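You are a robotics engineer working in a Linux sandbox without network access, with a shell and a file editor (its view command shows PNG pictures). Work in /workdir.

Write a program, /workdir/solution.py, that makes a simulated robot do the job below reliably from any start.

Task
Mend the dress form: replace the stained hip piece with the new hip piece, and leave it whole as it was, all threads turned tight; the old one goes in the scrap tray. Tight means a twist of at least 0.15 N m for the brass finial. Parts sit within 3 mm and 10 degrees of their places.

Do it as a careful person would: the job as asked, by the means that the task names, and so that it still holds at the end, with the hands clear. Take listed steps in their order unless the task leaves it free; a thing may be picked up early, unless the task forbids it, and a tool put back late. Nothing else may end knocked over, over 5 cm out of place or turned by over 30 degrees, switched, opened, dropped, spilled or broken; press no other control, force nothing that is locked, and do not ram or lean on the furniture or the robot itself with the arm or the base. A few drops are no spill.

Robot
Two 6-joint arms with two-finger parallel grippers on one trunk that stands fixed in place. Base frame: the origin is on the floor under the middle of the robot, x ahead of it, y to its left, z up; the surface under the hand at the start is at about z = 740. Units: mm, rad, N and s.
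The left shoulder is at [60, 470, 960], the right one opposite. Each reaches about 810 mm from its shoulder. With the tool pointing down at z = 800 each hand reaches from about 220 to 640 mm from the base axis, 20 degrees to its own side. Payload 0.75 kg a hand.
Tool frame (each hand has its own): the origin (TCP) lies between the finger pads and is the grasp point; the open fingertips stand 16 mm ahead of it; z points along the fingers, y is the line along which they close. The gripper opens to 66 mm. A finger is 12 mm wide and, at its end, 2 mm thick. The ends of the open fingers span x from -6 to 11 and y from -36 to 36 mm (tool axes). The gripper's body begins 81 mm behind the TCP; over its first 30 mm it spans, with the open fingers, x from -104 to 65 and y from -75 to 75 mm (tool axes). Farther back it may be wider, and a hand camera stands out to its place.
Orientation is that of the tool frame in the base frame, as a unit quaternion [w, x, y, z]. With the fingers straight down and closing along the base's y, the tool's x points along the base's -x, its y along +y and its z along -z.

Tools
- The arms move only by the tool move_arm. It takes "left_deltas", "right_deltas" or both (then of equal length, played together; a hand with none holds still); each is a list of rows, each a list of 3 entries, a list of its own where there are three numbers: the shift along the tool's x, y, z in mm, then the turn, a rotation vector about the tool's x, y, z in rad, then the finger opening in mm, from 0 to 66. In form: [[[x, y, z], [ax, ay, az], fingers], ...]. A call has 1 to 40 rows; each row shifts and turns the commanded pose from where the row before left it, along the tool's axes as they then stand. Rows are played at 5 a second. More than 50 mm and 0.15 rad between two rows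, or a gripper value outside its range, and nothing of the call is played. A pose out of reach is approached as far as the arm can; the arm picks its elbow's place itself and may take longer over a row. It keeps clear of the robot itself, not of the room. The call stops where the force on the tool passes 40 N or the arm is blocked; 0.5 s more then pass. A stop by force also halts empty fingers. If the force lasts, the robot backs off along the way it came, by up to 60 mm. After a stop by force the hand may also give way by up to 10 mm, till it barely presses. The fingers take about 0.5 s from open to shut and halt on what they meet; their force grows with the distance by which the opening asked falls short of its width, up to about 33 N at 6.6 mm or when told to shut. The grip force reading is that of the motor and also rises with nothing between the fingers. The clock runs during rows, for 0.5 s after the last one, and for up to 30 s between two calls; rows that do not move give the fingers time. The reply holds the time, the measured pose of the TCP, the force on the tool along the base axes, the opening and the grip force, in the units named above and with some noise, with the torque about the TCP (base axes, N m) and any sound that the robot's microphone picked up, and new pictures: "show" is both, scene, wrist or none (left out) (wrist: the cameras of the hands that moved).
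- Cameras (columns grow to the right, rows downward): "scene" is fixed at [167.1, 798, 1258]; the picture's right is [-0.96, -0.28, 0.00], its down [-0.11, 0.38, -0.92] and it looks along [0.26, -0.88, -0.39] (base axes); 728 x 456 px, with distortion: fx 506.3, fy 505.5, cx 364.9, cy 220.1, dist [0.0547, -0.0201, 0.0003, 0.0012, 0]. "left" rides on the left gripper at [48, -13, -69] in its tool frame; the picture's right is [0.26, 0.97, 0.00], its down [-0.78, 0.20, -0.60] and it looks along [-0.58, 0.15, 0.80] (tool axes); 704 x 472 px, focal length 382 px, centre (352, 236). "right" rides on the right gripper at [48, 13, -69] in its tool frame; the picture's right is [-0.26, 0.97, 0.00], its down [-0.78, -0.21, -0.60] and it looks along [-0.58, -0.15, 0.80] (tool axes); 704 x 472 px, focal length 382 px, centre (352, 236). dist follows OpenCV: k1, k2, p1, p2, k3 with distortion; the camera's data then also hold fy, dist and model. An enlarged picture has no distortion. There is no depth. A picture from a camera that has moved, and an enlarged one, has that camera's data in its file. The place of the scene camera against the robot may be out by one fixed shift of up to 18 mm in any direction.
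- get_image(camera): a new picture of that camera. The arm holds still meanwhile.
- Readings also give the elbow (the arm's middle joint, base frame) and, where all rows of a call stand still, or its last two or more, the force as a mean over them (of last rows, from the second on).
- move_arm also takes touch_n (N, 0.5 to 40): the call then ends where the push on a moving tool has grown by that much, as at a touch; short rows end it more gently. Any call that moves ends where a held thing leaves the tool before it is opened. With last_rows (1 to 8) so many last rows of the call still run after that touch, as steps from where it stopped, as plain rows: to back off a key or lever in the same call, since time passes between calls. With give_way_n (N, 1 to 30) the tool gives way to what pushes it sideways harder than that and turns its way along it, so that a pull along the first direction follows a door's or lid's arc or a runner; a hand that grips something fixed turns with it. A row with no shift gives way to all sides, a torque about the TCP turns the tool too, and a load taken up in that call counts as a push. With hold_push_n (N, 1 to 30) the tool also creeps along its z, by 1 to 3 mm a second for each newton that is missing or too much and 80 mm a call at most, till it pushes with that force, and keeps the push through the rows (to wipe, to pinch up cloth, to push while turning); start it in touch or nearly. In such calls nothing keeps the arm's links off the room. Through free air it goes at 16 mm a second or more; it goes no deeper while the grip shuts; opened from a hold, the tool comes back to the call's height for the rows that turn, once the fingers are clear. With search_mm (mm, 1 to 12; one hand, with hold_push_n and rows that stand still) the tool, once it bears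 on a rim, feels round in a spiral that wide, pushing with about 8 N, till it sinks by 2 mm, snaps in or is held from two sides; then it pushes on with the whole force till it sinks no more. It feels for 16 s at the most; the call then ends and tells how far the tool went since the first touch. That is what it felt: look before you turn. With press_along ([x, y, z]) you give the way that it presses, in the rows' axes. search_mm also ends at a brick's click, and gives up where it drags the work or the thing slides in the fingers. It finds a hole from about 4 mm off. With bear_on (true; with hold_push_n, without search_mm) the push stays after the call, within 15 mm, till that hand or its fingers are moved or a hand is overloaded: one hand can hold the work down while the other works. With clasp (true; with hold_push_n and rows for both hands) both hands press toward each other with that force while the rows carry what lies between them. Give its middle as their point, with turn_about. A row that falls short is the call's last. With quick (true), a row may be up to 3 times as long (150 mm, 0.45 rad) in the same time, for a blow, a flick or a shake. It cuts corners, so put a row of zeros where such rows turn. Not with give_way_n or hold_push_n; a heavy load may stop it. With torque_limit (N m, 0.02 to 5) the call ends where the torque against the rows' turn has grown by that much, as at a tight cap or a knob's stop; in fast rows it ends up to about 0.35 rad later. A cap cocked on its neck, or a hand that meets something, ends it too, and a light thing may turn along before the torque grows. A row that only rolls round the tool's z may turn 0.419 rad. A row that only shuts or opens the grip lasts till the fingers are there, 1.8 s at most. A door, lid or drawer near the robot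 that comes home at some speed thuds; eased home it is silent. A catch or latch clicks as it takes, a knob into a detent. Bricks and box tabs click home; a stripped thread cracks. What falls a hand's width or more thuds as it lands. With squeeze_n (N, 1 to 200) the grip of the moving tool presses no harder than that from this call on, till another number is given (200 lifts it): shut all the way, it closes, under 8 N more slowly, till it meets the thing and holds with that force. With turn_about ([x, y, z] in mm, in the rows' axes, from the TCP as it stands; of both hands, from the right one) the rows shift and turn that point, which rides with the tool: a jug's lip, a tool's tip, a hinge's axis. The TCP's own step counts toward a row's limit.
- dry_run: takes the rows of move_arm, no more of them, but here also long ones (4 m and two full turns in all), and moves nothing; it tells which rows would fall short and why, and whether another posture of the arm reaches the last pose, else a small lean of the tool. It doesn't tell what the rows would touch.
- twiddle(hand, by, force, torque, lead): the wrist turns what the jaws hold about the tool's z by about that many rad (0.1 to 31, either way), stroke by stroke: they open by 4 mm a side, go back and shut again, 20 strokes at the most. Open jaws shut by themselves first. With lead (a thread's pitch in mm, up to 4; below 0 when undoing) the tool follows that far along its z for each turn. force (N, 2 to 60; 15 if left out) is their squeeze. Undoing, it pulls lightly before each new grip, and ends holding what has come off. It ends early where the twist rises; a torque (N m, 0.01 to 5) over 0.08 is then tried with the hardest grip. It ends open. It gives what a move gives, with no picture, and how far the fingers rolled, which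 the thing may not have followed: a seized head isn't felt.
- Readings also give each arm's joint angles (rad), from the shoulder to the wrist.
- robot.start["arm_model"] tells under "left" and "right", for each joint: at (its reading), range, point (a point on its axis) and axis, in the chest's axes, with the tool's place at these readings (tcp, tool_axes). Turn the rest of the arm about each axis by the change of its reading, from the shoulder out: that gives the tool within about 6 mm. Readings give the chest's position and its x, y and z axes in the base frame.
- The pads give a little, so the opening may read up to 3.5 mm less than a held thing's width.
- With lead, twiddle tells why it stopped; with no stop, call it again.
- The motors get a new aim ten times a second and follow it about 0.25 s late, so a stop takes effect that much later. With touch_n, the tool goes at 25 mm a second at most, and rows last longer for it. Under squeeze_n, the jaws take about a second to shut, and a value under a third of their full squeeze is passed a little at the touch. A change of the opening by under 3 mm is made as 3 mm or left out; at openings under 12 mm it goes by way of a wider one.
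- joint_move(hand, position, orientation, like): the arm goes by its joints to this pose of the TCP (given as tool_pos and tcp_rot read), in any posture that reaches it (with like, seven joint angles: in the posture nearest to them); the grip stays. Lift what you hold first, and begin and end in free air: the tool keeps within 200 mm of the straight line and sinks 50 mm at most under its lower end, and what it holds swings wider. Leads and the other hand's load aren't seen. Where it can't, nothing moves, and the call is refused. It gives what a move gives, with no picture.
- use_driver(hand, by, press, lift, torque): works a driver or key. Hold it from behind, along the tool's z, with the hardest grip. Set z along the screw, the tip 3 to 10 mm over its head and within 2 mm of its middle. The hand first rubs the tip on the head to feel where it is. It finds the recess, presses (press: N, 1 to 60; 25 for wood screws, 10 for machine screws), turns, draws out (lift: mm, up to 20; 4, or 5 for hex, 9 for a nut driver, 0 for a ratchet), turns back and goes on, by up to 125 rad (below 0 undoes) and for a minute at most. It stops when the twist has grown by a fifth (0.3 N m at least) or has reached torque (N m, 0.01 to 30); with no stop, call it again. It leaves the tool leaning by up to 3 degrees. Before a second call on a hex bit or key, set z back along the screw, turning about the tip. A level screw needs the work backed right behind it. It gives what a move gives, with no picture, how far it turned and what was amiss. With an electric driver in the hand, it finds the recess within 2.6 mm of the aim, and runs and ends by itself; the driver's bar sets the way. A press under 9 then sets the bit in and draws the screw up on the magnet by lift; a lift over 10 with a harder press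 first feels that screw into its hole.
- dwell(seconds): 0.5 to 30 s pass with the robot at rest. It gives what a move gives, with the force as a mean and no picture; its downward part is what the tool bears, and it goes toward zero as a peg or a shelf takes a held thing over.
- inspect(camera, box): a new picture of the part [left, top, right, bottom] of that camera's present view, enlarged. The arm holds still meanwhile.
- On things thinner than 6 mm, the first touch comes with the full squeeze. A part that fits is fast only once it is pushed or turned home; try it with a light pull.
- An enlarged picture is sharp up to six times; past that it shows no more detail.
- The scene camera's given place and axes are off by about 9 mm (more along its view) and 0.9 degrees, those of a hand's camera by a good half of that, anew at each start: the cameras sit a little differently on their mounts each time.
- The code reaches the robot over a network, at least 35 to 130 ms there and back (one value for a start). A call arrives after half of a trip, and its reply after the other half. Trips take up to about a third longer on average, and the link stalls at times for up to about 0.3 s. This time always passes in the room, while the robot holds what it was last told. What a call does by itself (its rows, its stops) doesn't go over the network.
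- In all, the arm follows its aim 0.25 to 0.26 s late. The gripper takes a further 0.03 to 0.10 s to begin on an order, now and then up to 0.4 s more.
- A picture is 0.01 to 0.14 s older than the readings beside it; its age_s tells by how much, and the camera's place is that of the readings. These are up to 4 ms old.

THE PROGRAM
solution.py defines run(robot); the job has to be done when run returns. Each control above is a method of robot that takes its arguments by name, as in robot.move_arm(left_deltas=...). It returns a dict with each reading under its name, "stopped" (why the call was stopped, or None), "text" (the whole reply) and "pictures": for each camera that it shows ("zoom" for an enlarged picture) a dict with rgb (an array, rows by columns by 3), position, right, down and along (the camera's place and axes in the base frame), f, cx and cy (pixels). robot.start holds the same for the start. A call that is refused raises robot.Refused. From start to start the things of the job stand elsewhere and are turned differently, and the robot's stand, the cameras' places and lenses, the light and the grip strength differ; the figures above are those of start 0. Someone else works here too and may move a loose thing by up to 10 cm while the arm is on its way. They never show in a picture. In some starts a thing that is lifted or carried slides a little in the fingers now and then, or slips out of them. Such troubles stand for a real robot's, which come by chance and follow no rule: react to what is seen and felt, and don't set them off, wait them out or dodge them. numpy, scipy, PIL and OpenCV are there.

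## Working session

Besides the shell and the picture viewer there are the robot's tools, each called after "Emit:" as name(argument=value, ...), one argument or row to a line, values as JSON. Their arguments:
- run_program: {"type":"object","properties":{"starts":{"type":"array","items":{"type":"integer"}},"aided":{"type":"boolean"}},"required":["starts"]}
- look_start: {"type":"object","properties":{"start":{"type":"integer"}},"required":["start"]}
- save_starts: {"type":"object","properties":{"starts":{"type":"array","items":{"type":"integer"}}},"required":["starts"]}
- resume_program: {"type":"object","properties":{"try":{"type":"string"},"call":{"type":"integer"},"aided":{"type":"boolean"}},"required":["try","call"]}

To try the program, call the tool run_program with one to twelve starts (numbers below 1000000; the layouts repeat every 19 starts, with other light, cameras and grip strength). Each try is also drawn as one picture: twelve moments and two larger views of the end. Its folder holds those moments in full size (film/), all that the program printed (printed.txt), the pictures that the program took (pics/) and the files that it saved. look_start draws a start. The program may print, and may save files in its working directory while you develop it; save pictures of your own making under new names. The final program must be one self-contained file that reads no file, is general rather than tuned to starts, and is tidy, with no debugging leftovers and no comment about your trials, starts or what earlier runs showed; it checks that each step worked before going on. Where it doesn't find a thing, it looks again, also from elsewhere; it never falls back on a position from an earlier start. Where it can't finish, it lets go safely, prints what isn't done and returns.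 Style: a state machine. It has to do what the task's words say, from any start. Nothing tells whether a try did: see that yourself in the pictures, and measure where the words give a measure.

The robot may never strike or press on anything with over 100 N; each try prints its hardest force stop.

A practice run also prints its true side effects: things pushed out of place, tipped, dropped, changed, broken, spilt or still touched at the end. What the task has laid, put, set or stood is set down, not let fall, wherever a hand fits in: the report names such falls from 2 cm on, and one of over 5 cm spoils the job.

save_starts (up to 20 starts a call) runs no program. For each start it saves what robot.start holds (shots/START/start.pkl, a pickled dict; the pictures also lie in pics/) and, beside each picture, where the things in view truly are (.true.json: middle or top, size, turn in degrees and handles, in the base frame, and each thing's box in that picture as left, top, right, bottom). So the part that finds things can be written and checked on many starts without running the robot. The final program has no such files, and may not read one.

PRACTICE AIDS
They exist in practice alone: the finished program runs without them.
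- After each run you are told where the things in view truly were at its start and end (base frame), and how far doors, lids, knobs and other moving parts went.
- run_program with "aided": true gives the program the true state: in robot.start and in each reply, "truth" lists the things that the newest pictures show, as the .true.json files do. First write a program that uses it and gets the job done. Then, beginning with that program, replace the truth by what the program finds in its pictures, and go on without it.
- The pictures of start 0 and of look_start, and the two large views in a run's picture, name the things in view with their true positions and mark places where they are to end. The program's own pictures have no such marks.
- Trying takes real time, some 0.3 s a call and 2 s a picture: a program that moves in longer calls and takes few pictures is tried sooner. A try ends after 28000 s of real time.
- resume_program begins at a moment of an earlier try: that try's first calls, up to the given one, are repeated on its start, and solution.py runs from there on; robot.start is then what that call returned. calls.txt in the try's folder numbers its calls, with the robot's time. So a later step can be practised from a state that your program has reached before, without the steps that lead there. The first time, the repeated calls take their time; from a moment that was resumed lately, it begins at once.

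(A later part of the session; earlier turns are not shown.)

```bash
cd /workdir; sed -n 105,190p src/b_shapes.py; cat src/d_fit.py src/e_plan.py
```

```text
            i, j = np.nonzero(f[:, :-1] * f[:, 1:] < 0)
            found.append(v[i, j] + (f[i, j] / (f[i, j] - f[i, j + 1]))[:, None] * (v[i, j + 1] - v[i, j]))
        found = thinned(np.concatenate(found), self.step)
        return np.c_[found[:, :3], unit(np.cross(found[:, 3:], eye - found[:, :3])), np.zeros(len(found))]

    def rim(self, z, scale=1.0):
        return curve(self.surface(z, np.linspace(0, 2 * np.pi, 121)) * [scale, scale, 1.0], self.step)

    def seam(self, turn):
        return curve(self.surface(self.rows[:, 0], turn) + 0.15 * rot_z(turn)[:, 0], self.step, width=0.8)


def curve(corners, step, width=0.0):
    """Marks along a polyline: place, tangent and, for a dark line instead of an edge, its width."""
    corners = np.array(corners, float)
    length = np.r_[0, np.cumsum(np.linalg.norm(np.diff(corners, axis=0), axis=1))]
    count = max(int(length[-1] / step), 1)
    at = (np.arange(count) + 0.5) * length[-1] / count
    before, after = (np.transpose([np.interp(at + d, length, c) for c in corners.T]) for d in (-0.2, 0.2))
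    return np.c_[(before + after) / 2, unit(after - before), np.full(count, width)]


def oblong(half_x, half_y, z, step, corner=0.6):
    """Marks along a level rectangle, short of its corners."""
    a, b = half_x - corner, half_y - corner
    return np.concatenate([curve([(s * x0, s * y0, z), (s * x1, s * y1, z)], step) for s in (1, -1)
                           for x0, y0, x1, y1 in ((-a, half_y, a, half_y), (half_x, -b, half_x, b))])


def circle(radius, z, step):
    return curve(rot_z(np.linspace(0, 2 * np.pi, 121)) @ [radius, 0.0, z], step)


class Shape:
    """Solids and the edges and lines that show on them; it looks the same after a turn by period."""

    def __init__(self, solids, marks=(), period=2 * np.pi):
        self.solids, self.period = solids, period
        self.marks = np.concatenate([np.zeros((0, 7)), *marks])
        self.corners = np.concatenate([s.corners for s in solids])
        self.middle = (self.corners.min(0) + self.corners.max(0)) / 2
        self.radius = np.linalg.norm(self.corners - self.middle, axis=1).max()
        self.height = self.corners[:, 2].max()

    def skin(self):
        """Points all over the surface."""
        return np.concatenate([s.skin() for s in self.solids])

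    def distance(self, points):
        return np.min([s.distance(points) for s in self.solids], axis=0)

    def hides(self, points, eye, slack):
        return np.any([s.hides(points, eye, slack) for s in self.solids], axis=0)

    def contour(self, eye):
        """The marks that show from there."""
        marks = np.concatenate([self.marks, *(s.outline(eye) for s in self.solids)])
        return marks[~self.hides(marks[:, :3], eye, 0.35)]

    @functools.lru_cache(maxsize=None)
    def sketch(self, towards):
        """A few of the marks that show from afar in that direction."""
        marks = self.contour(self.middle + 400 * unit(np.array(towards)))
        return marks[np.linspace(0, len(marks) - 1, 48).astype(int)].astype(np.float32)

    def resting(self, R, z):
        """The pose with these axes that has the middle over the origin and the lowest point at z."""
        return Pose([*-(R @ self.middle)[:2], z - (self.corners @ R[2]).min()], R)


class Body:
    """A shape at a place."""

    def __init__(self, name, shape, pose=None):
        self.name, self.shape, self.pose = name, shape, pose

    def at(self, pose):
        return Body(self.name, self.shape, pose)

    @property
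    def middle(self):
        return self.pose(self.shape.middle)

    @property
    def corners(self):


# ------------------------------------------------- fitting shapes to pictures

EDGE_CONTRAST = 0.07


class Sighting:
    """The marks of one body in one view, with the edges found beside them."""

    CHOICES = 3

    def __init__(self, body, view, others, reach):
        self.view = view
        marks = body.shape.contour(body.pose.inv()(view.camera.p))
        self.total = len(marks)
        places = body.pose(marks[:, :3])
        seen = view.shows(view.project(places), 2) & (view.depth(places) > 25)
        for other in others:
            seen[seen] = ~other.hides(places[seen], view.camera.p, 0.35)
        for hand in view.hands:
            seen[seen] = ~hand.hides(places[seen], view.camera.p, -0.6)
        self.marks, places = marks[seen], places[seen]
        self.uv = view.project(places)
        way = view.project(places + 0.1 * self.marks[:, 3:6] @ body.pose.R.T) - self.uv
        self.normals = unit(way) @ [[0, 1], [-1, 0]]
        self.scale = view.f / np.median(view.depth(places)) if seen.any() else 1.0
        self.offsets, self.strengths = np.zeros((2, len(places), self.CHOICES))
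        if seen.any():
            self._find_edges(max(reach * self.scale, 3.0))

    def _find_edges(self, reach):
        step = max(0.5, reach / 20, 0.05 * self.scale)
        blur = max(0.8, 1.5 * step) / step
        half_line = max(1.8, 0.9 * self.scale) / step
        pad = int(3 * blur + half_line) + 1
        across = np.arange(-int(reach / step) - pad, int(reach / step) + pad + 1) * step
        along = np.linspace(-1, 1, 5) * max(1.5, 0.5 * self.scale)
        tangents = self.normals @ [[0, -1], [1, 0]]
        at = (self.uv[:, None, None] + along[:, None, None] * tangents[:, None, None]
              + across[:, None] * self.normals[:, None, None])
        patches = self.view.sample(at, step)
        profile = ndimage.gaussian_filter1d(patches.mean(1), blur, axis=1, mode="nearest")
        slope = np.linalg.norm(np.gradient(profile, axis=1), axis=2) * 2.5 * blur
        askew = np.linalg.norm(ndimage.gaussian_filter1d(patches[:, -1] - patches[:, 0], blur, axis=1), axis=2)
        light = profile[..., 0]
        sides = [ndimage.shift(light, (0, d), order=1, mode="nearest") for d in (-half_line, half_line)]
        dark = (sides[0] + sides[1]) / 2 - light - 0.3 * np.abs(sides[0] - sides[1])
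        response = np.where(self.marks[:, 6:] > 0, 1.5 * dark, slope)
        before, here, after = (response[:, pad + d:len(across) - pad + d] for d in (-1, 0, 1))
        contrast = np.maximum(here - 0.5 * askew[:, pad:-pad], 0) * ((here > before) & (here >= after))
        best = np.argsort(-contrast, axis=1)[:, :self.CHOICES]
        before, here, after, contrast = (np.take_along_axis(a, best, 1) for a in (before, here, after, contrast))
        fraction = np.clip(0.5 * (after - before) / np.maximum(2 * here - before - after, 1e-6), -0.5, 0.5)
        self.offsets = across[pad + best] + fraction * step
        self.strengths = contrast ** 2 / (contrast ** 2 + EDGE_CONTRAST ** 2)

    def pull(self, pose, camera, spread):
        """For each mark: how far off its edge lies (px), how sure that is, and the slopes by a nudge."""
        places = pose(self.marks[:, :3])
        x = camera.inv()(places)
        uv = self.view.f * x[:, :2] / x[:, 2:] + self.view.centre
        gaps = self.offsets - ((uv - self.uv) * self.normals).sum(1)[:, None]
        sigma = np.hypot(0.6, spread * self.scale)
        votes = self.strengths * np.exp(-0.5 * (gaps / sigma) ** 2)
        total = votes.sum(1)
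        by_x = np.c_[self.normals, -(self.normals * x[:, :2]).sum(1) / x[:, 2]] * self.view.f / x[:, 2:]
        gap = (votes * gaps).sum(1) / np.maximum(total, 1e-9)
        return gap, total / (total + 0.25) / (2 * sigma) ** 2, places, by_x @ camera.R.T, votes.max(1)


class Fit:
    """Moves bodies, and each view a little, until the bodies' marks lie on edges in the pictures.

    Each body comes with the spread (mm, rad; base axes) of its pose as it is given.
    """

    VIEW_SPREAD = np.array([0.7] * 3 + [0.001] * 3)

    def __init__(self, spreads, views, others=(), reach=6.0, view_spread=1.0):
        self.bodies, self.views, self.others = list(spreads), list(views), list(others)
        self.pairs = list(itertools.product(range(len(self.bodies)), range(len(self.views))))
        self.spread = np.concatenate([*spreads.values(), *[self.VIEW_SPREAD * view_spread] * len(views)])
        self.state = np.zeros((len(self.bodies) + len(self.views), 6))
        self.cameras = [v.camera for v in views]
        while True:
            self._descend(reach)
            if reach < 1.0:
                break
            reach *= 0.42

    def pose(self, body):
        nudge = self.state[self.bodies.index(body)]
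        turned = rot_exp(nudge[3:]) @ body.pose.R
        return Pose(body.middle + nudge[:3] - turned @ body.shape.middle, turned)

    def score(self, body):
        """The share of the body's visible marks that lie on an edge."""
        return self._support[self.bodies.index(body)].sum() / max(self._count[self.bodies.index(body)].sum(), 30)

    def doubt(self, body):
        """Standard deviations of the body's place and turn."""
        return self._doubt[self.bodies.index(body)]

    def _descend(self, reach):
        count = len(self.bodies)
        placed = [b.at(self.pose(b)) for b in self.bodies]
        views = [v.nudged(d) for v, d in zip(self.views, self.state[count:])]
        self.sightings = [Sighting(placed[i], views[k], placed[:i] + placed[i + 1:] + self.others, reach)
                          for i, k in self.pairs]
        self._support, self._count = np.zeros((2, count, len(views)))
        for spread in np.geomspace(reach / 2, reach / 5, 6):
            H, g = np.diag(self.spread ** -2.0), -self.state.ravel() / self.spread ** 2
            poses = [self.pose(b) for b in self.bodies]
            cameras = [v.camera.nudged(d) for v, d in zip(self.views, self.state[count:])]
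            for (i, k), sighting in zip(self.pairs, self.sightings):
                gap, weight, places, slope, votes = sighting.pull(poses[i], cameras[k], max(spread, 0.15))
                J = np.c_[slope, np.cross(places - poses[i](self.bodies[i].shape.middle), slope),
                          -slope, -np.cross(places - cameras[k].p, slope)]
                index = np.r_[6 * i:6 * i + 6, 6 * (count + k):6 * (count + k) + 6]
                H[np.ix_(index, index)] += (J.T * weight) @ J
                g[index] += J.T @ (weight * gap)
                self._support[i, k], self._count[i, k] = votes.sum(), len(votes)
            self.state += 1.3 * np.linalg.solve(H, g).reshape(-1, 6)
        self._doubt = np.sqrt(np.diag(np.linalg.inv(H))).reshape(-1, 6)


def spread(shift, rise, tilt, yaw):
    """How well a pose is known: mm sideways, mm in height, degrees of tilt and of yaw."""
    return np.r_[shift, shift, rise, np.radians([tilt, tilt, yaw])] + 1e-6


def edge_evidence(view, reach, level, others):
    """For eight directions, how far each pixel speaks for or against an edge within reach; zero where hidden."""
    dx, dy = (cv2.Sobel(view.tones(1.5), -1, *order) * 0.4 for order in ((1, 0), (0, 1)))
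    xx, xy, yy = (dx * dx).sum(2), (dx * dy).sum(2), (dy * dy).sum(2)
    strength, twice = (xx + yy) / (xx + yy + (1.3 * EDGE_CONTRAST) ** 2), np.arctan2(2 * xy, xx - yy)
    disc = cv2.getStructuringElement(cv2.MORPH_ELLIPSE, (2 * int(np.clip(reach, 1, 15)) + 1,) * 2)
    maps = np.array([cv2.dilate(strength * np.maximum(np.cos(twice - k * np.pi / 4), 0) ** 3, disc) for k in range(8)])
    maps = np.array([cv2.blur(m, disc.shape) for m in maps - 0.15 - 0.8 * maps.mean(0)])
    cells = np.mgrid[4:view.size[0]:8, 4:view.size[1]:8].T
    ground = view.on_level(cells.reshape(-1, 2), level)
    hidden = np.any([b.hides(ground, view.camera.p, -2.0) for b in (*view.hands, *others)], axis=0)
    shown = 1 - cv2.dilate(hidden.reshape(cells.shape[:2]).astype(np.float32), None)
    return maps * cv2.resize(shown, tuple(view.size))


def scan(shape, attitudes, area, views, others, count=3):
    """The poses, among the attitudes shifted all over an area (low and high x, y), that the edges speak for most."""
    step = float(np.clip(shape.radius / 11, 2.0, 14.0))
    grid = np.mgrid[area[0][0]:area[1][0]:step, area[0][1]:area[1][1]:step, 0:1][..., 0].transpose(1, 2, 0)
    width, level = max(int(110 / step), 20), attitudes[0](shape.middle)[2]
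    tiles = [np.s_[i:i + width, j:j + width] for i in range(0, len(grid), width) for j in range(0, grid.shape[1], width)]
    total = np.zeros((len(attitudes), *grid.shape[:2]), np.float32)
    for view in views:
        camera = view.camera
        distance = np.linalg.norm(view.on_level(view.centre, level) - camera.p)
        maps = edge_evidence(view, 0.7 * step * view.f / min(distance, 600), level, others)
        maps = np.pad(maps, ((0, 0), (1, 1), (0, 0))).reshape(-1, view.size[0])
        for tile in tiles:
            places = grid[tile].reshape(-1, 3)
            middles = places + level * UP
            if not (view.shows(view.project(middles), -shape.radius / 2) & (view.depth(middles) > 50)).any():
                continue
            shifts = (places @ camera.R).astype(np.float32).T[:, :, None]
            for k, attitude in enumerate(attitudes):
                marks = shape.sketch(tuple(np.round(5 * unit((camera.p - middles.mean(0)) @ attitude.R))))
                local = camera.inv() @ attitude
                x, tangents = local(marks[:, :3]), marks[:, 3:6] @ local.R.T
                normals = np.cross(x + shifts.mean(1).T, tangents)
                layer = np.round(np.arctan2(normals[:, 1], normals[:, 0]) * 8 / np.pi) % 8
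                u, v, depth = shifts + x.T[:, None].astype(np.float32)
                scale = view.f / np.maximum(depth, 30)
                row = np.clip(v * scale + np.float32(view.centre[1] + 1), 0, int(view.size[1]) + 1)
                found = cv2.remap(maps, u * scale + np.float32(view.centre[0]),
                                  row + (layer * (view.size[1] + 2)).astype(np.float32), cv2.INTER_NEAREST)
                total[k][tile] += found.mean(1).reshape(grid[tile].shape[:2])
    best = total.max(0)
    peaks = np.argwhere((best == ndimage.maximum_filter(best, 7)) & (best > 0.6 * best.max()))
    peaks = sorted(map(tuple, peaks), key=lambda peak: -best[peak])[:count]
    return [attitudes[total[:, i, j].argmax()].shifted(grid[i, j]) for i, j in peaks]


# ------------------------------------------------------- clearance and paths

BENCH = box((-400, 175), (-900, 900), (0, 835))
LINK_RADIUS, PEDESTAL_RADIUS = 42.0, 85.0
JOINT_LEVERS = np.array([450.0, 450.0, 400.0, 130.0, 220.0, 110.0])


def padded(points, pad):
    return np.c_[points, np.full(len(points), pad)]


def pedestal_and_upper_arm(chain, q):
    return np.r_[padded(np.linspace(chain.shoulder - 110 * UP, chain.shoulder - 30 * UP, 3), PEDESTAL_RADIUS),
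                 padded(np.linspace(chain.shoulder, chain.links(q)[0], 10), LINK_RADIUS)]


def arm_points(chain, q, opening):
    """An arm as an obstacle."""
    elbow, wrist, _, _ = chain.links(q + chain.faults[:6])
    return np.r_[pedestal_and_upper_arm(chain, q + chain.faults[:6]), padded(np.linspace(elbow, wrist, 12), LINK_RADIUS),
                 padded(chain.true_pose(q)(thinned(hand_shape(round(opening), True).skin, 18.0)), 10.0)]


class Space:
    """What an arm has to keep clear of: the table, the robot's bench and points that are padded to balls."""

    FAR, MARGIN, ALTITUDE = 60.0, 25.0, 105.0  # on its way the hand stays that high, over any loose part
    HOUSING_MARGIN = 4.0
    FINGER_LEEWAY = 5.0  # the fingertips may come that much nearer to the table

    def __init__(self, chain, floor, balls):
        self.chain, self.floor = chain, floor
        self.points, self.pads = balls[:, :3], balls[:, 3]

    def clearance(self, q, opening, load=None):
        """The least gap round the arm, and round a load whose pose is given in tool axes."""
        tool, hand = self.chain.true_pose(q), hand_shape(round(opening), True)
        elbow, wrist, _, _ = self.chain.links(q + self.chain.faults[:6])
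        own = pedestal_and_upper_arm(self.chain, q)
        points = tool.inv()(np.r_[self.points, own[:, :3]])
        near = np.linalg.norm(points - hand.middle, axis=1) < hand.radius + 2 * self.FAR
        points, pads = points[near], np.r_[self.pads, own[:, 3]][near]
        gaps = [self.FAR, BENCH.distance(np.linspace(elbow, wrist, 6)).min() - LINK_RADIUS,
                (from_segment(self.points, elbow, wrist) - self.pads).min(initial=np.inf) - LINK_RADIUS]
        for k, solid in enumerate(hand.solids):
            margin, leeway = (0.0, self.FINGER_LEEWAY) if k < 2 else (self.HOUSING_MARGIN, 0.0)
            gaps += [self._above_ground(tool(solid.corners)) + leeway - margin,
                     (solid.distance(points) - pads).min(initial=np.inf) - margin]
        if load:
            near = np.linalg.norm(points - load.middle, axis=1) < load.shape.radius + 2 * self.FAR
            gaps += [self._above_ground((tool @ load.pose)(load.shape.corners)),
                     (load.distance(points[near]) - pads[near]).min(initial=np.inf)]
        return min(gaps)

    def _above_ground(self, corners):
        return min(corners[:, 2].min() - self.floor, BENCH.distance(corners).min())

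    def blocks(self, eye, target):
        return (from_segment(self.points, eye, target) < self.pads + 4).any()

    def route(self, start, goal, opening, load=None):
        """Joint waypoints that lead freely from start to goal; None where none are found."""
        def room(q):
            tool = self.chain.true_pose(q)
            corners = [tool(hand_shape(round(opening), True).corners)] + ([tool(load.corners)] if load else [])
            return np.array([self.clearance(q, opening, load), min(c[:, 2].min() for c in corners) - TABLE_Z])

        def free(q):
            near_ends = [gaps + np.array([0.12, 0.2]) * travel(q, end) for end, gaps in ends]
            return (room(q) >= np.min([(self.MARGIN, self.ALTITUDE), *near_ends], axis=0)).all()

        @functools.lru_cache(maxsize=None)
        def joined(i, j):
            steps = np.linspace(nodes[i], nodes[j], int(travel(nodes[i], nodes[j]) / 25) + 3)[1:-1]
            return all(free(q) for k in (2, 0, 3, 1) for q in steps[k::4])

        nodes = [start, goal]
        ends = [(end, room(end) - 2.0) for end in nodes]
        for more in self._detours(start, goal):
            nodes += [q for q in more if within_limits(q) and free(q)]
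            costs = np.array([[travel(a, b) + 60 for b in nodes] for a in nodes])
            for _ in range(60):
                before = sparse.csgraph.dijkstra(costs, indices=1, return_predecessors=True)[1]
                if before[0] < 0:
                    break
                way = [0]
                while way[-1] != 1:
                    way.append(before[way[-1]])
                blocked = next((leg for leg in zip(way, way[1:]) if not joined(*sorted(leg))), None)
                if blocked is None:
                    return [nodes[i] for i in way[1:]]
                costs[blocked] = costs[blocked[::-1]] = 0
        return None

    def _detours(self, start, goal):
        """Batches of waypoints, from the obvious to the random."""
        yield []
        chain, dice = self.chain, np.random.default_rng(0)
        ends = [(chain.true_pose(q), q) for q in (start, goal)]
        yield [chain.joints_for([pose.backed(back).raised(rise)], chain.bend(q))[0] for pose, q in ends
               for back, rise in ((0, 50), (50, 0), (0, 130), (70, 110), (0, 240), (90, 260))]
        for _ in range(3):
            yield [start + dice.random() * (goal - start) + dice.normal([0, -0.3, -0.1, 0, 0, 0], 0.35)
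                   for _ in range(20)]


def travel(a, b):
    """About how far the hand goes between two sets of joint angles, in mm."""
    return np.linalg.norm((b - a) * JOINT_LEVERS)


def between(a, b, step):
    """Poses on the straight line after a up to b, about so many mm apart."""
    way = a.to(b)
    count = int(max(np.linalg.norm(way[:3]), 150 * np.linalg.norm(way[3:])) / step) + 1
    steps = np.outer(np.arange(1, count + 1) / count, way)
    return [Pose(p, R) for p, R in zip(a.p + steps[:, :3], rot_exp(steps[:, 3:]) @ a.R)]


def trace(chain, poses, start, margin=0.02):
    """Joint path through poses that lie close together; None where there is none."""
    path = chain.joints_for(poses, chain.bend(start))
    smooth = (np.abs(np.diff([start, *path], axis=0)) < 0.8).all()
    return list(path) if smooth and within_limits(path, margin).all() else None


def eased(a, b, chain, pace=1.0):
    """Steps from a to b in joint space that start and end gently."""
    _, _, p, R = chain.links(np.linspace(a, b, 9))
    shift = np.linalg.norm(np.diff(p, axis=0), axis=1).max() / 40
    turn = np.linalg.norm(rot_log(R[1:] @ R[:-1].transpose(0, 2, 1)), axis=1).max() / 0.13
    count = int(max(8 * shift, 8 * turn, np.abs(b - a).max() / 0.25) / pace) + 1
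    speeds = np.r_[0.5, np.ones(count - 1), 0.45, 0.15] if count > 1 else np.array([0.75, 0.25])
    return list(a + np.outer(np.cumsum(speeds) / speeds.sum(), b - a))
```

```bash
cd /workdir; cat src/f_arm.py src/h_reach.py
```

```text
# ------------------------------------------------------------------- arms

class Trouble(Exception):
    """A step did not work out."""


OPEN = 66.0
STILL = ([0.0, 0.0, 0.0], [0.0, 0.0, 0.0])
JOINT_SETS = np.array(list(itertools.product((False, True), repeat=6)))


class Arm:
    """Moves one arm by its joints, making up for sag and friction.

    The robot keeps a commanded pose that can't be read. It is reckoned as the pose of the
    joint angles `command`, moved by `drift`; a Kalman filter finds the drift and the friction.
    """

    JITTER, POSE_JITTER = 0.002, np.array([0.5, 0.5, 1.0, 0.003, 0.003, 0.003])

    def __init__(self, rig, hand):
        self.rig, self.hand = rig, hand
        self.chain = Chain(hand, rig.robot.start)
        self.jaws = OPEN
        self.held, self.carry = None, Pose()
        self.friction = np.ones(6)
        self.doubt = np.diag([0.0] * 6 + [0.25 ** 2] * 6)
        self.read(rig.robot.start)
        self.forget_command()

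    @property
    def tool(self):
        return self.chain.true_pose(self.q)

    @property
    def load(self):
        """What the hand holds, in tool axes."""
        return self.held and self.held.at(self.carry)

    def hold(self, body):
        """From now on the body rides with the tool, as it lies now."""
        self.held, self.carry = body, self.tool.inv() @ body.pose

    def read(self, reply):
        chain, hand = self.chain, self.hand
        coarse = np.delete(reply[hand + "_joint angles"], 2) * chain.signs
        picture = reply["pictures"].get(hand)
        if picture:
            R = nearest_rotation(np.transpose([picture[k] for k in ("right", "down", "along")])) @ chain.mount.R.T
        else:
            R = Rotation.from_quat(np.roll(reply[hand + "_tcp_rot"], -1)).as_matrix()
        noise = np.array([0.1] * 3 + [0.0003 if picture else 0.0007] * 3)
        J = chain.jacobian(coarse) / noise[:, None]
        miss = chain.read_pose(coarse).to(Pose(reply[hand + "_tool_pos"], R)) / noise
        self.q = coarse + np.linalg.solve(J.T @ J + np.eye(6) / 0.0007 ** 2, J.T @ miss)
        self.opening = reply[hand + "_opening"]
        self.twist = self.tool.R[:, 2] @ reply[hand + "_wrist_torque"]
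        if self.held:
            self.held.pose = self.tool @ self.carry

    def forget_command(self):
        self.command, self.drift = self.q - self.chain.sag(self.q), Pose()
        self.doubt[:6] = self.doubt[:, :6] = 0.0
        self.add_doubt(5 * self.POSE_JITTER)

    def add_doubt(self, at_tool):
        to_origin = lever(-self.tool.p)
        self.doubt[:6, :6] += (to_origin * at_tool ** 2) @ to_origin.T

    def learn(self, wanted, sense, distance):
        """Corrects drift and friction by where the joints came to rest after a move through free air."""
        J, trail = self.chain.jacobian(wanted), self.chain.stiction(wanted)
        miss = J @ (self.q - wanted)
        self.add_doubt((0.08 + distance / 2000) * self.POSE_JITTER + 0.05 * np.abs(miss))
        slope = np.c_[lever(self.tool.p), -J * sense * trail]
        noise = np.diag(self.POSE_JITTER ** 2) + (J * (self.JITTER ** 2 + ((1 - np.abs(sense)) * trail) ** 2)) @ J.T
        gain = self.doubt @ slope.T @ np.linalg.inv(slope @ self.doubt @ slope.T + noise)
        change = gain @ miss
        self.doubt -= gain @ slope @ self.doubt
        self.drift = Pose().nudged(change[:6]) @ self.drift
        self.friction = np.clip(self.friction + change[6:], 0.3, 2.5)

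    def aim_for(self, q, sense=0.0, push=np.zeros(3)):
        """The command that brings the joints to q, each in its sense, and lets the tool push with a force."""
        strain = 1e-3 * JOINT_GIVE * (push @ self.chain.jacobian(q)[:3])
        return q - self.chain.sag(q) + strain + sense * self.friction * self.chain.stiction(q)

    def rows(self, aims):
        rows = []
        for goal in aims:
            for count in range(int(np.abs(goal - self.command).max() / 0.4) + 1, 60):
                poses = [self.chain.read_pose(q) for q in np.linspace(self.command, goal, count + 1)]
                poses[0] = self.drift @ poses[0]
                steps = [(a.R.T @ (b.p - a.p), rot_log(a.R.T @ b.R)) for a, b in zip(poses, poses[1:])]
                if all(np.linalg.norm(shift) < 48 and np.linalg.norm(turn) < 0.145 for shift, turn in steps):
                    break
            rows += [[shift.round(4).tolist(), turn.round(6).tolist(), self.jaws] for shift, turn in steps]
            self.command, self.drift = goal, Pose()
        return rows

    def play(self, rows, show=False, **options):
        for first in range(0, len(rows), 40):
            reply = self.rig.robot.move_arm(show="wrist" if show and first + 40 >= len(rows) else "none",
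                                            **{self.hand + "_deltas": rows[first:first + 40]}, **options)
            self.rig.note(reply)
            stopped = reply["stopped"] or next((key for key in reply if "out of reach" in key), None)
            if stopped:
                self.forget_command()
                raise Trouble(f"the {self.hand} arm stopped: {stopped}")

    def follow(self, path, free=True, relax=True, show=False, push=np.zeros(3)):
        """Goes along a joint path; relaxed at its end, the joints don't creep on."""
        senses = np.clip(np.diff([self.q, *path], axis=0) * len(path) / 0.004, -1, 1)
        last_stretch = path[-1] - (self.q if len(path) < 4 else path[-4])
        distance = sum(travel(a, b) for a, b in zip([self.q, *path], path))
        aims = [self.aim_for(q, sense, push) for q, sense in zip(path, senses)]
        self.play(self.rows(aims + [aims[-1], self.aim_for(path[-1], 0.0, push)] * relax), show)
        if np.abs(self.q - path[-1]).max() > 0.25:
            self.forget_command()
        elif free:
            self.learn(path[-1], senses[-1] * (np.abs(last_stretch) > 0.003), distance)

    def line(self, goal, step):
        """Joint path along a straight line of the tool."""
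        path = trace(self.chain, between(self.tool, goal, step), self.q)
        if path is None:
            raise Trouble(f"the {self.hand} arm can't follow its line")
        return path

    def glide(self, goal, step=6.0, **options):
        self.follow(self.line(goal, step), **options)

    def correction(self, goal, focus, weights):
        """Joint angles nearer to a pose, with as few joints moved as is worth their jitter."""
        tool = self.tool
        J = self.chain.jacobian(self.q)
        J[:3] += np.cross(J[3:].T, tool.R @ focus).T
        J = J * weights[:, None]
        miss = np.r_[goal(focus) - tool(focus), tool.to(goal)[3:]] * weights
        steps = np.linalg.solve((J.T @ J) * JOINT_SETS[:, :, None] * JOINT_SETS[:, None] + 25 * np.eye(6),
                                ((miss @ J) * JOINT_SETS)[..., None])[..., 0]
        jitter = JOINT_SETS @ (J ** 2).sum(0) * self.JITTER ** 2
        return self.q + steps[np.argmin(((steps @ J.T - miss) ** 2).sum(1) + jitter)], np.linalg.norm(miss)

    def settle(self, goal, within=0.8, focus=np.zeros(3), weights=np.array([1, 1, 1, 22, 22, 22.0]), tries=5):
        """Creeps onto a pose in free air, judged at a point of the tool; returns the miss that is left."""
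        for _ in range(tries):
            q, miss = self.correction(goal, focus, weights)
            if miss < within or np.array_equal(q, self.q):
                return miss
            self.nudge(q)
        return self.correction(goal, focus, weights)[1]

    def nudge(self, q, free=True, steps=1):
        start, sense = self.q, np.sign(q - self.q)
        aims = [self.aim_for(on_way, sense) for on_way in np.linspace(start, q, steps + 1)[1:]]
        self.play(self.rows(aims + [aims[-1], self.aim_for(q)]))
        if free:
            self.learn(q, sense, travel(start, q))

    def relax(self):
        """Stops pressing on whatever the tool has met."""
        self.play(self.rows([self.aim_for(self.q)]))

    def set_jaws(self, opening, **options):
        self.jaws = float(opening)
        self.play([[*STILL, self.jaws]], **options)

    def look(self):
        if self.hand not in self.rig.reply["pictures"]:
            self.play([[*STILL, self.jaws]], show=True)
        return View(self.rig.reply["pictures"][self.hand], [self, self.rig.other(self)])

    def close_up(self, points):
        """A picture that is enlarged round these points."""
        plain = self.rig.robot.start["pictures"][self.hand]
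        size = np.array(plain["rgb"].shape[1::-1], float)
        x = self.chain.camera_pose(self.q).inv()(points).reshape(-1, 3)
        uv = np.clip(plain["f"] * x[:, :2] / np.maximum(x[:, 2:], 1.0) + size / 2, 0, size)
        half = size / 2 * np.clip((np.ptp(uv, axis=0) / size).max(), 1 / 6, 0.98)
        middle = np.clip((uv.min(0) + uv.max(0)) / 2, half, size - half)
        edges = [int(round(edge)) for edge in np.r_[middle - half, middle + half]]
        picture = self.rig.robot.inspect(camera=self.hand, box=edges)["pictures"]["zoom"]
        return View(picture, [self, self.rig.other(self)])


class Rig:
    """Both arms and the link to the robot."""

    def __init__(self, robot):
        self.robot, self.reply = robot, robot.start
        self.arms = [Arm(self, hand) for hand in HANDS]

    def other(self, arm):
        return self.arms[1 - self.arms.index(arm)]

    def note(self, reply):
        self.reply = reply
        for arm in self.arms:
            arm.read(reply)


# -------------------------------------------------- choosing arms and grips

REGRIP = 250.0  # what it costs to set a part down and take it anew


class Access:
    """How a hand gets at a part in some place: joint angles at the part, backed off from it and with it lifted."""

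    def __init__(self, arm, grip, place, q, cost):
        self.arm, self.grip, self.place, self.q, self.cost = arm, grip, place, q, cost
        self.backed = self.lifted = None

    def __lt__(self, other):
        return self.cost < other.cost

    def examine(self, space, rise):
        """Tells whether the ways in and up are free, and adds to the cost where they are narrow or awkward."""
        chain, grip, tool = self.arm.chain, self.grip, self.place @ self.grip.pose
        back = trace(chain, between(tool, tool.backed(grip.backoff), 25), self.q, 0.06)
        up = trace(chain, between(tool, tool.raised(rise), 35), self.q, 0.06)
        if back is None or up is None or min(chain.wrist_bend(q) for q in (self.q, *back, *up)) < 0.15:
            return False
        gap = np.inf
        for q, opening in [(q, grip.opening) for q in (self.q, *back[::-1])] + [(q, grip.width) for q in up]:
            gap = min(gap, space.clearance(q, opening))
            if gap < 0.5:
                return False
        self.backed, self.lifted = back[-1], up[-1]
        self.cost += 2 * max(10 - gap, 0) ** 2 + max(map(awkwardness, back + up))
        return True


class Reach:
    """Finds arms and grips that take a part to where it is wanted, if need be by way of the table."""

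    def __init__(self, scene, part):
        self.scene, self.part = scene, part
        self.spaces = {arm: scene.space(arm, [part], other_home=True) for arm in scene.rig.arms}
        self.holds = list(itertools.product(scene.rig.arms, part.grips))

    def goals(self):
        """The places, each with a penalty, to which the part has to go next."""
        scene, part = self.scene, self.part
        if part is scene.old:
            return self.tray_places()
        if scene.on_post(scene.old.pose):
            return self.free_places
        return [(scene.stand.pose.raised(part.rest).spun(turn), 0.0) for turn in part.turns()]

    def tray_places(self):
        places = []
        for x, y, turn in itertools.product(range(-48, 49, 12), range(-48, 49, 12), np.radians(range(0, 360, 15))):
            inside = Pose([x, y, 4.0], rot_z(turn))
            room = 82 - np.abs(inside(self.part.shape.corners)[:, :2]).max()
            if room > 7:
                places.append((self.scene.tray.pose @ inside, 10 * max(15 - room, 0)))
        return places

    def free_places(self):
        """Places on the table with room round them, off the lanes on which a hand comes at the hip pieces."""
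        scene = self.scene
        spots = np.array([(x, y, scene.floor) for x in range(250, 560, 38) for y in range(-456, 457, 38)])
        taken = np.concatenate([b.pose(b.shape.skin) for b in scene.bodies if b is not self.part])
        room = KDTree(taken[:, :2]).query(spots[:, :2])[0] - np.abs(self.part.shape.corners[:, :2]).max()
        penalty = 3 * np.maximum(100 - room, 0) + 0.3 * np.linalg.norm(spots - scene.stand.pose.p, axis=1)
        for body in {scene.stand, scene.new} - {self.part}:
            ends = body.pose([(-280, 0, 0), (280, 0, 0)])
            penalty += 3 * np.maximum(130 - from_segment(spots[:, :2], *ends[:, :2]), 0)
        return [(Pose(spot, rot_z(turn)), cost) for spot, cost in zip(spots[room > 35], penalty[room > 35])
                for turn in np.radians(range(0, 360, 24))]

    def accesses(self, holds, places, limit=np.inf):
        """The workable ways to have the part at one of the places in one of the holds, the cheapest first."""
        queue = []
        for arm, grip in holds:
            for k, q in arm.chain.postures([place @ grip.pose for place, _ in places]):
                place, penalty = places[k]
                cost = grip.penalty + penalty + awkwardness(q) + 0.03 * travel(arm.q, q)
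                queue.append(Access(arm, grip, place, q, cost))
        heapq.heapify(queue)
        while queue and queue[0].cost < limit:
            access = heapq.heappop(queue)
            if access.backed is not None:
                yield access
            elif access.examine(self.spaces[access.arm], self.scene.rise(access.place)):
                heapq.heappush(queue, access)

    def best(self, holds, places, limit=np.inf):
        return next(self.accesses(holds, places, limit), None)

    def last_holds(self):
        """A few of the holds in which the part gets to a goal, each with the cost of that."""
        found = {}
        for access in itertools.islice(self.accesses(self.holds, self.goals[::len(self.goals) // 150 + 1]), 60):
            found.setdefault((access.arm, access.grip), access.cost)
        return dict(itertools.islice(found.items(), 10))

    def onward(self, hold, limit=np.inf):
        """The cost and the way to a goal, or to a place from which another hold gets the part there."""
        way = self.best([hold], self.goals, limit)
        cost = way.cost if way else limit
        if cost > 3 * REGRIP and self.goals is not self.free_places:
            places = [(place, penalty / 3) for place, penalty in self.free_places]
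            handy = {k for arm, grip in self.last_holds
                     for k, _ in arm.chain.postures([place @ grip.pose for place, _ in places])}
            for down in itertools.islice(self.accesses([hold], [places[k] for k in handy], cost - REGRIP), 12):
                up = self.best(self.last_holds, [(down.place, REGRIP + down.cost)], cost)
                if up and up.cost + self.last_holds[up.arm, up.grip] < cost:
                    cost, way = up.cost + self.last_holds[up.arm, up.grip], down
        return cost, way

    def way_to_take(self):
        least, best, tried = np.inf, None, set()
        for access in self.accesses(self.holds, [(self.part.pose, 0.0)]):
            if access.cost >= least:
                break
            kind = access.arm, access.grip if self.part.shape.period else access.grip.dip
            if kind not in tried:
                tried.add(kind)
                cost, way = self.onward((access.arm, access.grip), least - access.cost)
                if way:
                    least, best = access.cost + cost, access
        if best is None:
            raise Trouble(f"no hand can take the {self.part.name} where it has to go")
        return best

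    def way_to_put(self, arm, grip):
        hold = arm, grip.as_held(arm.carry)
        access = self.onward(hold)[1] or self.best([hold], self.free_places)
        if access is None:
            raise Trouble(f"there is no place to put the {self.part.name}")
        return access
```

```bash
cd /workdir; cat src/g_scene.py src/j_job.py
```

```text
# ------------------------------------------------------------------ the scene

# Postures of the left arm, high over the table; the right arm mirrors them.
HOME = np.array([0.0, -0.51, 1.87, 0.0, 1.5, 0.3])
SURVEY = np.array([[0.0, -0.51, 1.87, 0.22, 1.64, 1.34], [0.28, 0.47, 0.82, -0.83, 1.69, -2.09],
                   [0.09, -0.19, 1.53, -0.74, 1.94, -0.53], [-1.0, -0.14, 1.66, 0.07, 1.47, -1.24],
                   [-1.14, 0.08, 1.43, 0.8, 1.92, 0.79], [-1.04, -0.14, 1.6, 0.37, 0.95, 2.47],
                   [-0.39, 0.11, 1.41, 0.08, 1.35, 2.46], [-0.29, -0.64, 2.0, 0.35, 1.37, 1.5]])
TABLE_AREA = np.array([(180.0, -600.0), (800.0, 600.0)])
HOVER, LIFT = 28.0, 50.0  # a part's height over the stud, and over the table, when it is carried off
SEEN = 0.3  # least share of a thing's marks that must lie on edges
OWN_EYE = 0.25  # a hand is that much surer of its own camera's place than of the other's


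class Lost(Trouble):
    """A thing is not where it was thought to be."""

    def __init__(self, body):
        super().__init__(f"the {body.name} is not where it was")
        self.body = body


class Part(Body):
    """A piece of the form, with heights of its foot over the stand's.

    It has to find its way on at entry, slides down to rest, and belongs at seat.
    """

    def __init__(self, name, shape, grips, entry, rest, seat=None):
        super().__init__(name, shape)
        self.grips, self.entry, self.rest, self.seat = grips, entry, rest, seat or rest

    def turns(self):
        """The turns after which it looks the same."""
        return np.arange(0, 6.28, max(self.shape.period, np.pi / 12))

    def doubt(self, shift, rise, tilt, yaw):
        return spread(shift, rise, tilt, yaw if self.shape.period else 0.0)


class Grip:
    """A tool pose in a part's axes, with the width between the pads, their squeeze and how little it is liked."""

    PAD = np.array([1.5, 0.0, 10.0])

    def __init__(self, height, azimuth, dip, width, squeeze, penalty):
        R = aim(azimuth, dip)
        self.pose = Pose(height * UP - R @ self.PAD, R)
        self.dip, self.width, self.squeeze, self.penalty = dip, width, squeeze, penalty
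        self.opening = min(width + 20.0, OPEN)
        self.backoff = 45.0 if width < 35 else 75.0

    def as_held(self, carry):
        grip = copy.copy(self)
        grip.pose = carry.inv()
        return grip


def grips(squeeze, *kinds):
    """Each kind gives the pads' height on the part, their width there, azimuths, dips and a penalty."""
    return [Grip(height, azimuth, dip, width, squeeze, penalty + 10 * k)
            for height, width, azimuths, dips, penalty in kinds for azimuth in azimuths for k, dip in enumerate(dips)]


ENDS, FLANKS, ALL_ROUND = (0, 180), (90, 270), range(0, 360, 15)
HIP_GRIPS = grips(20, (30, 53, ENDS, (33, 28, 39), 0), (48, 46, ENDS, (20, 47, 14, 53), 60),
                  (38, 50, ENDS, (60, 75, 90), 40), (55, 59, FLANKS, (33, 55), 1000))
BUST_GRIPS = grips(20, (13, 43, ENDS, (38, 44), 0), (13, 44, ENDS, (51, 58), 100), (13, 60, FLANKS, (38, 50), 1000))
RING_GRIPS = grips(12, (8, 30.5, ALL_ROUND, (90,), 0), (9.3, 30.5, ALL_ROUND, (72,), 10), (10, 30.5, ALL_ROUND, (62,), 30))
FINIAL_GRIPS = grips(15, (16.5, 24, ALL_ROUND, (90, 72, 62), 0), (16.5, 24, ALL_ROUND, (40,), 200))


def mirrored(arm, q):
    return q * np.where([1, 0, 0, 1, 0, 1], arm.chain.side, 1.0)


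def awkwardness(q):
    """A cost for postures near a joint's limit, a straight elbow or a straight wrist."""
    room = np.minimum(q - JOINT_LOW, JOINT_HIGH - q)
    return 300 * (np.maximum(0.3 - room, 0).sum() + max(0.7 - q[2], 0) / 2 + 2 * max(0.45 - abs(q[4]), 0))


class Scene:
    """What is known of the things on the table, and the moves and looks that keep it known."""

    def __init__(self, rig):
        self.rig, self.floor = rig, TABLE_Z
        hip = hip_shape()
        self.stand, self.leaflet = Body("stand", stand_shape()), Body("leaflet", leaflet_shape())
        self.tray, self.board = Body("scrap tray", tray_shape()), Body("spare part board", board_shape())
        self.old = Part("stained hip piece", hip, HIP_GRIPS, STUD_TOP, 48.0)
        self.new = Part("new hip piece", hip, HIP_GRIPS, STUD_TOP, 48.0)
        self.bust = Part("bust piece", bust_shape(), BUST_GRIPS, STUD_TOP, 110.0)
        self.ring = Part("neck ring", ring_shape(), RING_GRIPS, POST_TOP, 198.0)
        self.finial = Part("finial", finial_shape(), FINIAL_GRIPS, STUD_TOP, 214.0, 208.0)
        self.stack = {part: part.seat for part in (self.old, self.bust, self.ring, self.finial)}
        self.bodies = [self.leaflet, self.stand, self.tray, self.board, self.new, *self.stack]

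    # ---- what is where

    def whole(self, body):
        """The body as pictures show it: the stand and the parts that are seated on it count as one."""
        if body is not self.stand and body not in self.stack:
            return body
        layers = [(self.stand.shape, 0.0)] + [(part.shape, round(2 * z) / 2) for part, z in self.stack.items()]
        return Body(self.stand.name, stacked(*layers), self.stand.pose)

    def others(self, *bodies):
        apart = [self.stand if body in self.stack else body for body in bodies]
        return [self.whole(b) for b in self.bodies if b.pose and b not in apart and b not in self.stack]

    def put(self, body, pose):
        if body is self.stand or body in self.stack:
            self.stand.pose = pose
            for part, z in self.stack.items():
                part.pose = pose and pose.raised(z)
            return
        body.pose = pose
        for arm in self.rig.arms:
            if arm.held is body:
                arm.hold(body)

    def on_post(self, pose):
        x, y, z = self.stand.pose.inv()(pose.p)
        return np.hypot(x, y) < 12 and z > 40

    def rise(self, pose):
        """How far a part has to be lifted from there before it can be carried."""
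        return max(self.stand.pose.p[2] + STUD_TOP + HOVER - pose.p[2], 0.0) if self.on_post(pose) else LIFT

    def mount(self, part):
        """Counts a part to the form if it sits on it as it should."""
        off = self.stand.pose.inv() @ part.pose
        turned = abs(wrap(off.yaw(), part.shape.period)) if part.shape.period else 0.0
        if (np.hypot(*off.p[:2]) < 2.6 and part.seat - 2.2 < off.p[2] < part.rest + 2.2
                and off.tilt() < 7 and turned < np.radians(9)):
            self.stack[part] = np.clip(off.p[2], part.seat, part.rest)
            self.put(self.stand, self.stand.pose)

    def in_tray(self, part):
        corners = self.tray.pose.inv()(part.corners)
        return np.abs(corners[:, :2]).max() < 86 and corners[:, 2].min() < 9

    # ---- getting about

    def space(self, arm, without=(), other_home=False):
        other = self.rig.other(arm)
        balls = [arm_points(other.chain, mirrored(other, HOME) if other_home else other.q, other.opening)]
        balls += [padded(b.pose(b.shape.skin), 0.0) for b in self.bodies if b.pose and b not in (*without, arm.held)]
        unseen = max((b.shape.height + 12 for b in self.bodies if b.pose is None), default=0.0)
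        return Space(arm.chain, self.floor + unseen, np.concatenate(balls))

    def route(self, arm, q):
        return self.space(arm).route(arm.q, q, max(arm.opening, arm.jaws), arm.load)

    def go(self, arm, q, show=False):
        for _ in range(3):
            way = self.route(arm, q)
            if way is None:
                raise Trouble(f"the {arm.hand} arm finds no free way")
            legs = zip([arm.q, *way], way)
            arm.follow([step for a, b in legs for step in eased(a, b, arm.chain, 0.6 if arm.held else 1.0)], show=show)
            if travel(arm.q, q) < 20:
                return
        raise Trouble(f"the {arm.hand} arm doesn't get where it should")

    def go_home(self, arm):
        """If the way is barred, the other arm goes first."""
        for mover in (arm, self.rig.other(arm), arm):
            home = mirrored(mover, HOME)
            if travel(mover.q, home) > 20 and self.route(mover, home):
                self.go(mover, home)
            if travel(arm.q, mirrored(arm, HOME)) <= 20:
                return
        raise Trouble(f"the {arm.hand} arm can't get out of the way")

    def nearer(self, point):
        return min(self.rig.arms, key=lambda arm: np.linalg.norm(point - arm.chain.shoulder))

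    # ---- looking

    def survey(self):
        """Pictures of the whole table from both hands."""
        views = []
        for arm in self.rig.arms:
            self.go_home(self.rig.other(arm))
            for q in SURVEY:
                self.go(arm, mirrored(arm, q), show=True)
                views.append(arm.look())
        return views

    def vantage(self, arm, target, size, distance, elevation, unlike=(), apart=60.0):
        """Takes the camera to a free view of a ball round the target, some degrees apart from earlier eyes."""
        options, sights = [], [unit(target - eye) for eye in unlike]
        for dip, roll in itertools.product((elevation, min(elevation + 20, 70)), (0, 75, -75)):
            looking = arm.chain.looking(dip, roll)
            tries = [(aim(azimuth, dip)[:, 2], Pose(R=rot_z(np.radians(azimuth))) @ looking, farther)
                     for azimuth in range(0, 360, 15) for farther in (0, 60, 140)]
            poses = [pose.shifted(target - (distance + farther) * way) for way, pose, farther in tries]
            for k, q in arm.chain.postures(poses):
                way, _, farther = tries[k]
                alike = sum(max(apart - np.degrees(np.arccos(min(abs(way @ sight), 1))), 0) for sight in sights)
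                cost = 3 * farther + 6 * (dip - elevation) + 25 * alike + awkwardness(q) + 0.25 * travel(arm.q, q)
                options.append((cost, target - (distance + farther) * way, q))
        space = self.space(arm)
        for _, eye, q in sorted(options, key=lambda option: option[0]):
            if (space.clearance(q, OPEN) > 22 and not space.blocks(eye, target + size * unit(eye - target))
                    and space.route(arm.q, q, OPEN)):
                arm.jaws = OPEN
                return self.go(arm, q, show=True)
        raise Trouble(f"the {arm.hand} arm finds no place to look from")

    def look_round(self, arm, target, size, distance, elevation, count, apart=60.0, enlarged=True):
        views = []
        for _ in range(count):
            self.vantage(arm, target, size, distance, elevation, [v.camera.p for v in views], apart)
            views.append(arm.close_up(cube(target, size)) if enlarged else arm.look())
        return views

    def fit(self, spreads, views, reach, view_spread=1.0):
        """Moves the bodies to where the views show them, or tells which one they don't show."""
        wholes = {body: self.whole(body) for body in spreads}
        fit = Fit({wholes[body]: spreads[body] for body in spreads}, views, self.others(*spreads), reach, view_spread)
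        for body, whole in wholes.items():
            if fit.score(whole) < SEEN:
                raise Lost(body)
        for body, whole in wholes.items():
            self.put(body, fit.pose(whole))

    def attitudes(self, body):
        """The ways in which a thing may rest, the likelier ones first."""
        shape = self.whole(body).shape
        step = np.clip(20 / shape.radius, 0.13, 0.35)

        def turned(period, *lies):
            return [shape.resting(rot_z(yaw) @ R, self.floor + z) for R, z in lies
                    for yaw in np.arange(0, max(period, step), step)]

        if body is self.stand or not isinstance(body, Part):
            return [turned(shape.period, (np.eye(3), 0))]
        leaning = [(rot_exp(0.26 * level(azimuth)), 0) for azimuth in range(0, 360, 60)]
        lying = [(rot_exp([turn, 0, 0]), 4) for turn in (1.65, -1.65, np.pi)]
        return [turned(shape.period, (np.eye(3), 0), (np.eye(3), 12), *leaning), turned(2 * np.pi, *lying)]

    def find(self, body, views, around=None, within=170.0):
        """Searches the views for a thing, round a place or all over the table; tells whether it is there."""
        area = TABLE_AREA if around is None else (around[:2] - within, around[:2] + within)
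        shape, others = self.whole(body).shape, self.others(body)
        tall = [other for other in others if other not in (self.tray, self.board)]
        loose = isinstance(body, Part)
        found = []
        for attitudes in self.attitudes(body):
            for pose in scan(shape, attitudes, area, views, tall):
                guess = Body(body.name, shape, pose)
                doubt = spread(6, 5, 7, 12) if loose else spread(10, 2, 0.2, 10)
                fit = Fit({guess: doubt}, views, others, np.clip(shape.radius / 8, 6, 25))
                found.append((fit.score(guess), fit.pose(guess)))
            score, pose = max(found, key=lambda hit: hit[0], default=(0.0, None))
            if score > SEEN + 0.1:
                break
        if score >= SEEN:
            self.put(body, pose)
        return score >= SEEN

    def locate(self, body):
        """Takes a close look at a thing from two sides."""
        whole = self.whole(body)
        arm = self.nearer(whole.middle)
        self.go_home(self.rig.other(arm))
        views = self.look_round(arm, whole.middle, 1.15 * whole.shape.radius, 150 + whole.shape.radius, 40, 2)
        loose = isinstance(whole, Part)
        self.fit({body: spread(5, 4, 6, 8) if loose else spread(5, 2, 0.15, 6)}, views, 8)

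    def search(self, body):
        """Looks for a thing round its last place, then all over the table, then in each quarter of it."""
        last = body.pose and np.r_[body.pose.p[:2], self.floor]
        self.put(body, None)
        quarters = [np.array([x, y, self.floor]) for y in (130, -130, 390, -390) for x in (300, 500)]
        for place in [last] * (last is not None) + [None] + quarters:
            if place is None:
                views = self.survey()
            else:
                arm = self.nearer(place)
                self.go_home(self.rig.other(arm))
                views = self.look_round(arm, place, 130, 330, 55, 4, 30, enlarged=False)
            if self.find(body, views, place):
                try:
                    return self.locate(body)
                except Lost:
                    self.put(body, None)
        raise Trouble(f"the {body.name} is nowhere to be seen")

    def explore(self):
        """Calibrates the arms and finds all things."""
        calibration, views = Calibration(arm.chain for arm in self.rig.arms), []

        def calibrate(more):
            views.extend(more)
            for view in more:
                calibration.add(view)
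            points = calibration.solve()
            for view in views:
                view.update()
            return min(points)

        if calibrate([arm.look() for arm in self.rig.arms] + self.survey()) < 60 and calibrate(self.survey()) < 60:
            raise Trouble("the pictures show too little to calibrate the arms")
        for body in (self.leaflet, self.stand, self.tray, self.board, self.new):
            near = self.board.pose.p if body is self.new else None
            if not self.find(body, views, near, 135):
                self.search(body)
        close = []
        for arm in self.rig.arms:
            self.go_home(self.rig.other(arm))
            close += self.look_round(arm, self.whole(self.stand).middle, 70, 260, 12, 4, 22, enlarged=False)
        calibrate(close)
        self.face_front(close)
        self.floor = self.stand.pose.p[2]
        for body in (self.leaflet, self.tray, self.board):
            body.pose = Pose([*body.pose.p[:2], self.floor], rot_z(body.pose.yaw()))
            self.fit({body: spread(5, 0.1, 0.01, 2)}, views, 8)
        self.fit({self.new: spread(5, 3, 2, 2)}, views, 8)

    def face_front(self, views):
        """Fits the form both ways round and keeps the better."""
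        form, found = self.whole(self.stand), []
        for turn in (0.0, np.pi):
            guess = form.at(form.pose.spun(turn))
            fit = Fit({guess: spread(5, 3, 0.15, 6)}, views, self.others(self.stand), 8)
            found.append((fit.score(guess), fit.pose(guess)))
        score, pose = max(found, key=lambda hit: hit[0])
        if score < SEEN:
            raise Lost(self.stand)
        self.put(self.stand, pose)


# ------------------------------------------------------------------ the job

class State(enum.Enum):
    EXPLORE = enum.auto()
    DECIDE = enum.auto()
    UNSCREW = enum.auto()
    TAKE = enum.auto()
    PUT = enum.auto()
    TIGHTEN = enum.auto()
    INSPECT = enum.auto()
    RECOVER = enum.auto()
    GIVE_UP = enum.auto()
    DONE = enum.auto()


class Job:
    """The state machine. Each state is a method that returns the next; trouble leads to RECOVER."""

    PATIENCE = 14

    def __init__(self, robot):
        self.rig = Rig(robot)
        self.scene = Scene(self.rig)
        self.hands = Hands(self.scene)
        self.explored = self.tight = False
        self.part, self.missing, self.troubles = None, [], []

    def run(self, state=State.EXPLORE):
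        while state is not State.DONE:
            try:
                state = getattr(self, state.name.lower())()
            except (Trouble, self.rig.robot.Refused) as trouble:
                print(f"{state.name}: {trouble}")
                self.troubles.append(trouble)
                if isinstance(trouble, Lost) and trouble.body not in self.missing:
                    self.missing.append(trouble.body)
                state = State.RECOVER if len(self.troubles) < self.PATIENCE else State.GIVE_UP

    def explore(self):
        self.scene.explore()
        self.explored = True
        return State.DECIDE

    def decide(self):
        """Picks the next step from where the parts are."""
        scene = self.scene
        if any(arm.held for arm in self.rig.arms):
            return State.PUT
        if scene.on_post(scene.old.pose):
            if scene.finial in scene.stack:
                return State.UNSCREW
            parts = (scene.finial, scene.ring, scene.bust, scene.old)
            self.part = next(part for part in parts if scene.on_post(part.pose))
            return State.TAKE
        if not scene.in_tray(scene.old):
            self.part = scene.old
            return State.TAKE
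        parts = (scene.new, scene.bust, scene.ring, scene.finial)
        self.part = next((part for part in parts if part not in scene.stack), None)
        if self.part:
            return State.TAKE
        return State.INSPECT if self.tight else State.TIGHTEN

    def unscrew(self):
        with Wrench(self.hands) as wrench:
            wrench.unscrew()
        return State.DECIDE

    def take(self):
        self.hands.take(self.part, Reach(self.scene, self.part).way_to_take())
        return State.PUT

    def put(self):
        arm = next(arm for arm in self.rig.arms if arm.held)
        access = Reach(self.scene, arm.held).way_to_put(arm, self.hands.grip)
        if self.scene.on_post(access.place):
            self.hands.thread(access)
        else:
            self.hands.set_down(access)
        return State.DECIDE

    def tighten(self):
        scene, finial = self.scene, self.scene.finial
        with Wrench(self.hands) as wrench:
            twist = wrench.tighten()
        try:
            self.hands.view_seat(finial, wrench.helper)
        finally:
            gap = finial.pose.p[2] - scene.stand.pose.p[2] - finial.seat
            scene.stack[finial] = np.clip(finial.seat + gap, finial.seat, finial.rest)
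        if twist < TIGHT or gap > 1.2:
            raise Trouble(f"the finial stands {gap:.1f} mm off its seat at a twist of {twist:.2f} N m")
        self.tight = True
        print(f"The finial is tightened to {twist:.2f} N m.")
        return State.DECIDE

    def inspect(self):
        scene = self.scene
        scene.locate(scene.old)
        scene.locate(scene.stand)
        if not scene.in_tray(scene.old):
            return State.DECIDE
        for arm in self.rig.arms:
            scene.go_home(arm)
        print("The dress form is mended and the stained hip piece is in the scrap tray.")
        return State.DONE

    def recover(self):
        for arm in self.rig.arms:
            if arm.held and not self.hands.still_holds(arm) and arm.held not in self.missing:
                self.missing.append(arm.held)
        for arm in sorted(self.rig.arms, key=lambda arm: -arm.tool.p[2]):
            self.hands.get_clear(arm)
        if not self.explored:
            self.missing.clear()
            return State.EXPLORE
        while self.missing:
            self.scene.search(self.missing[0])
            self.missing.pop(0)
        return State.DECIDE

    def give_up(self):
        print("Not done.")
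        return State.DONE


def run(robot):
    Job(robot).run()
```

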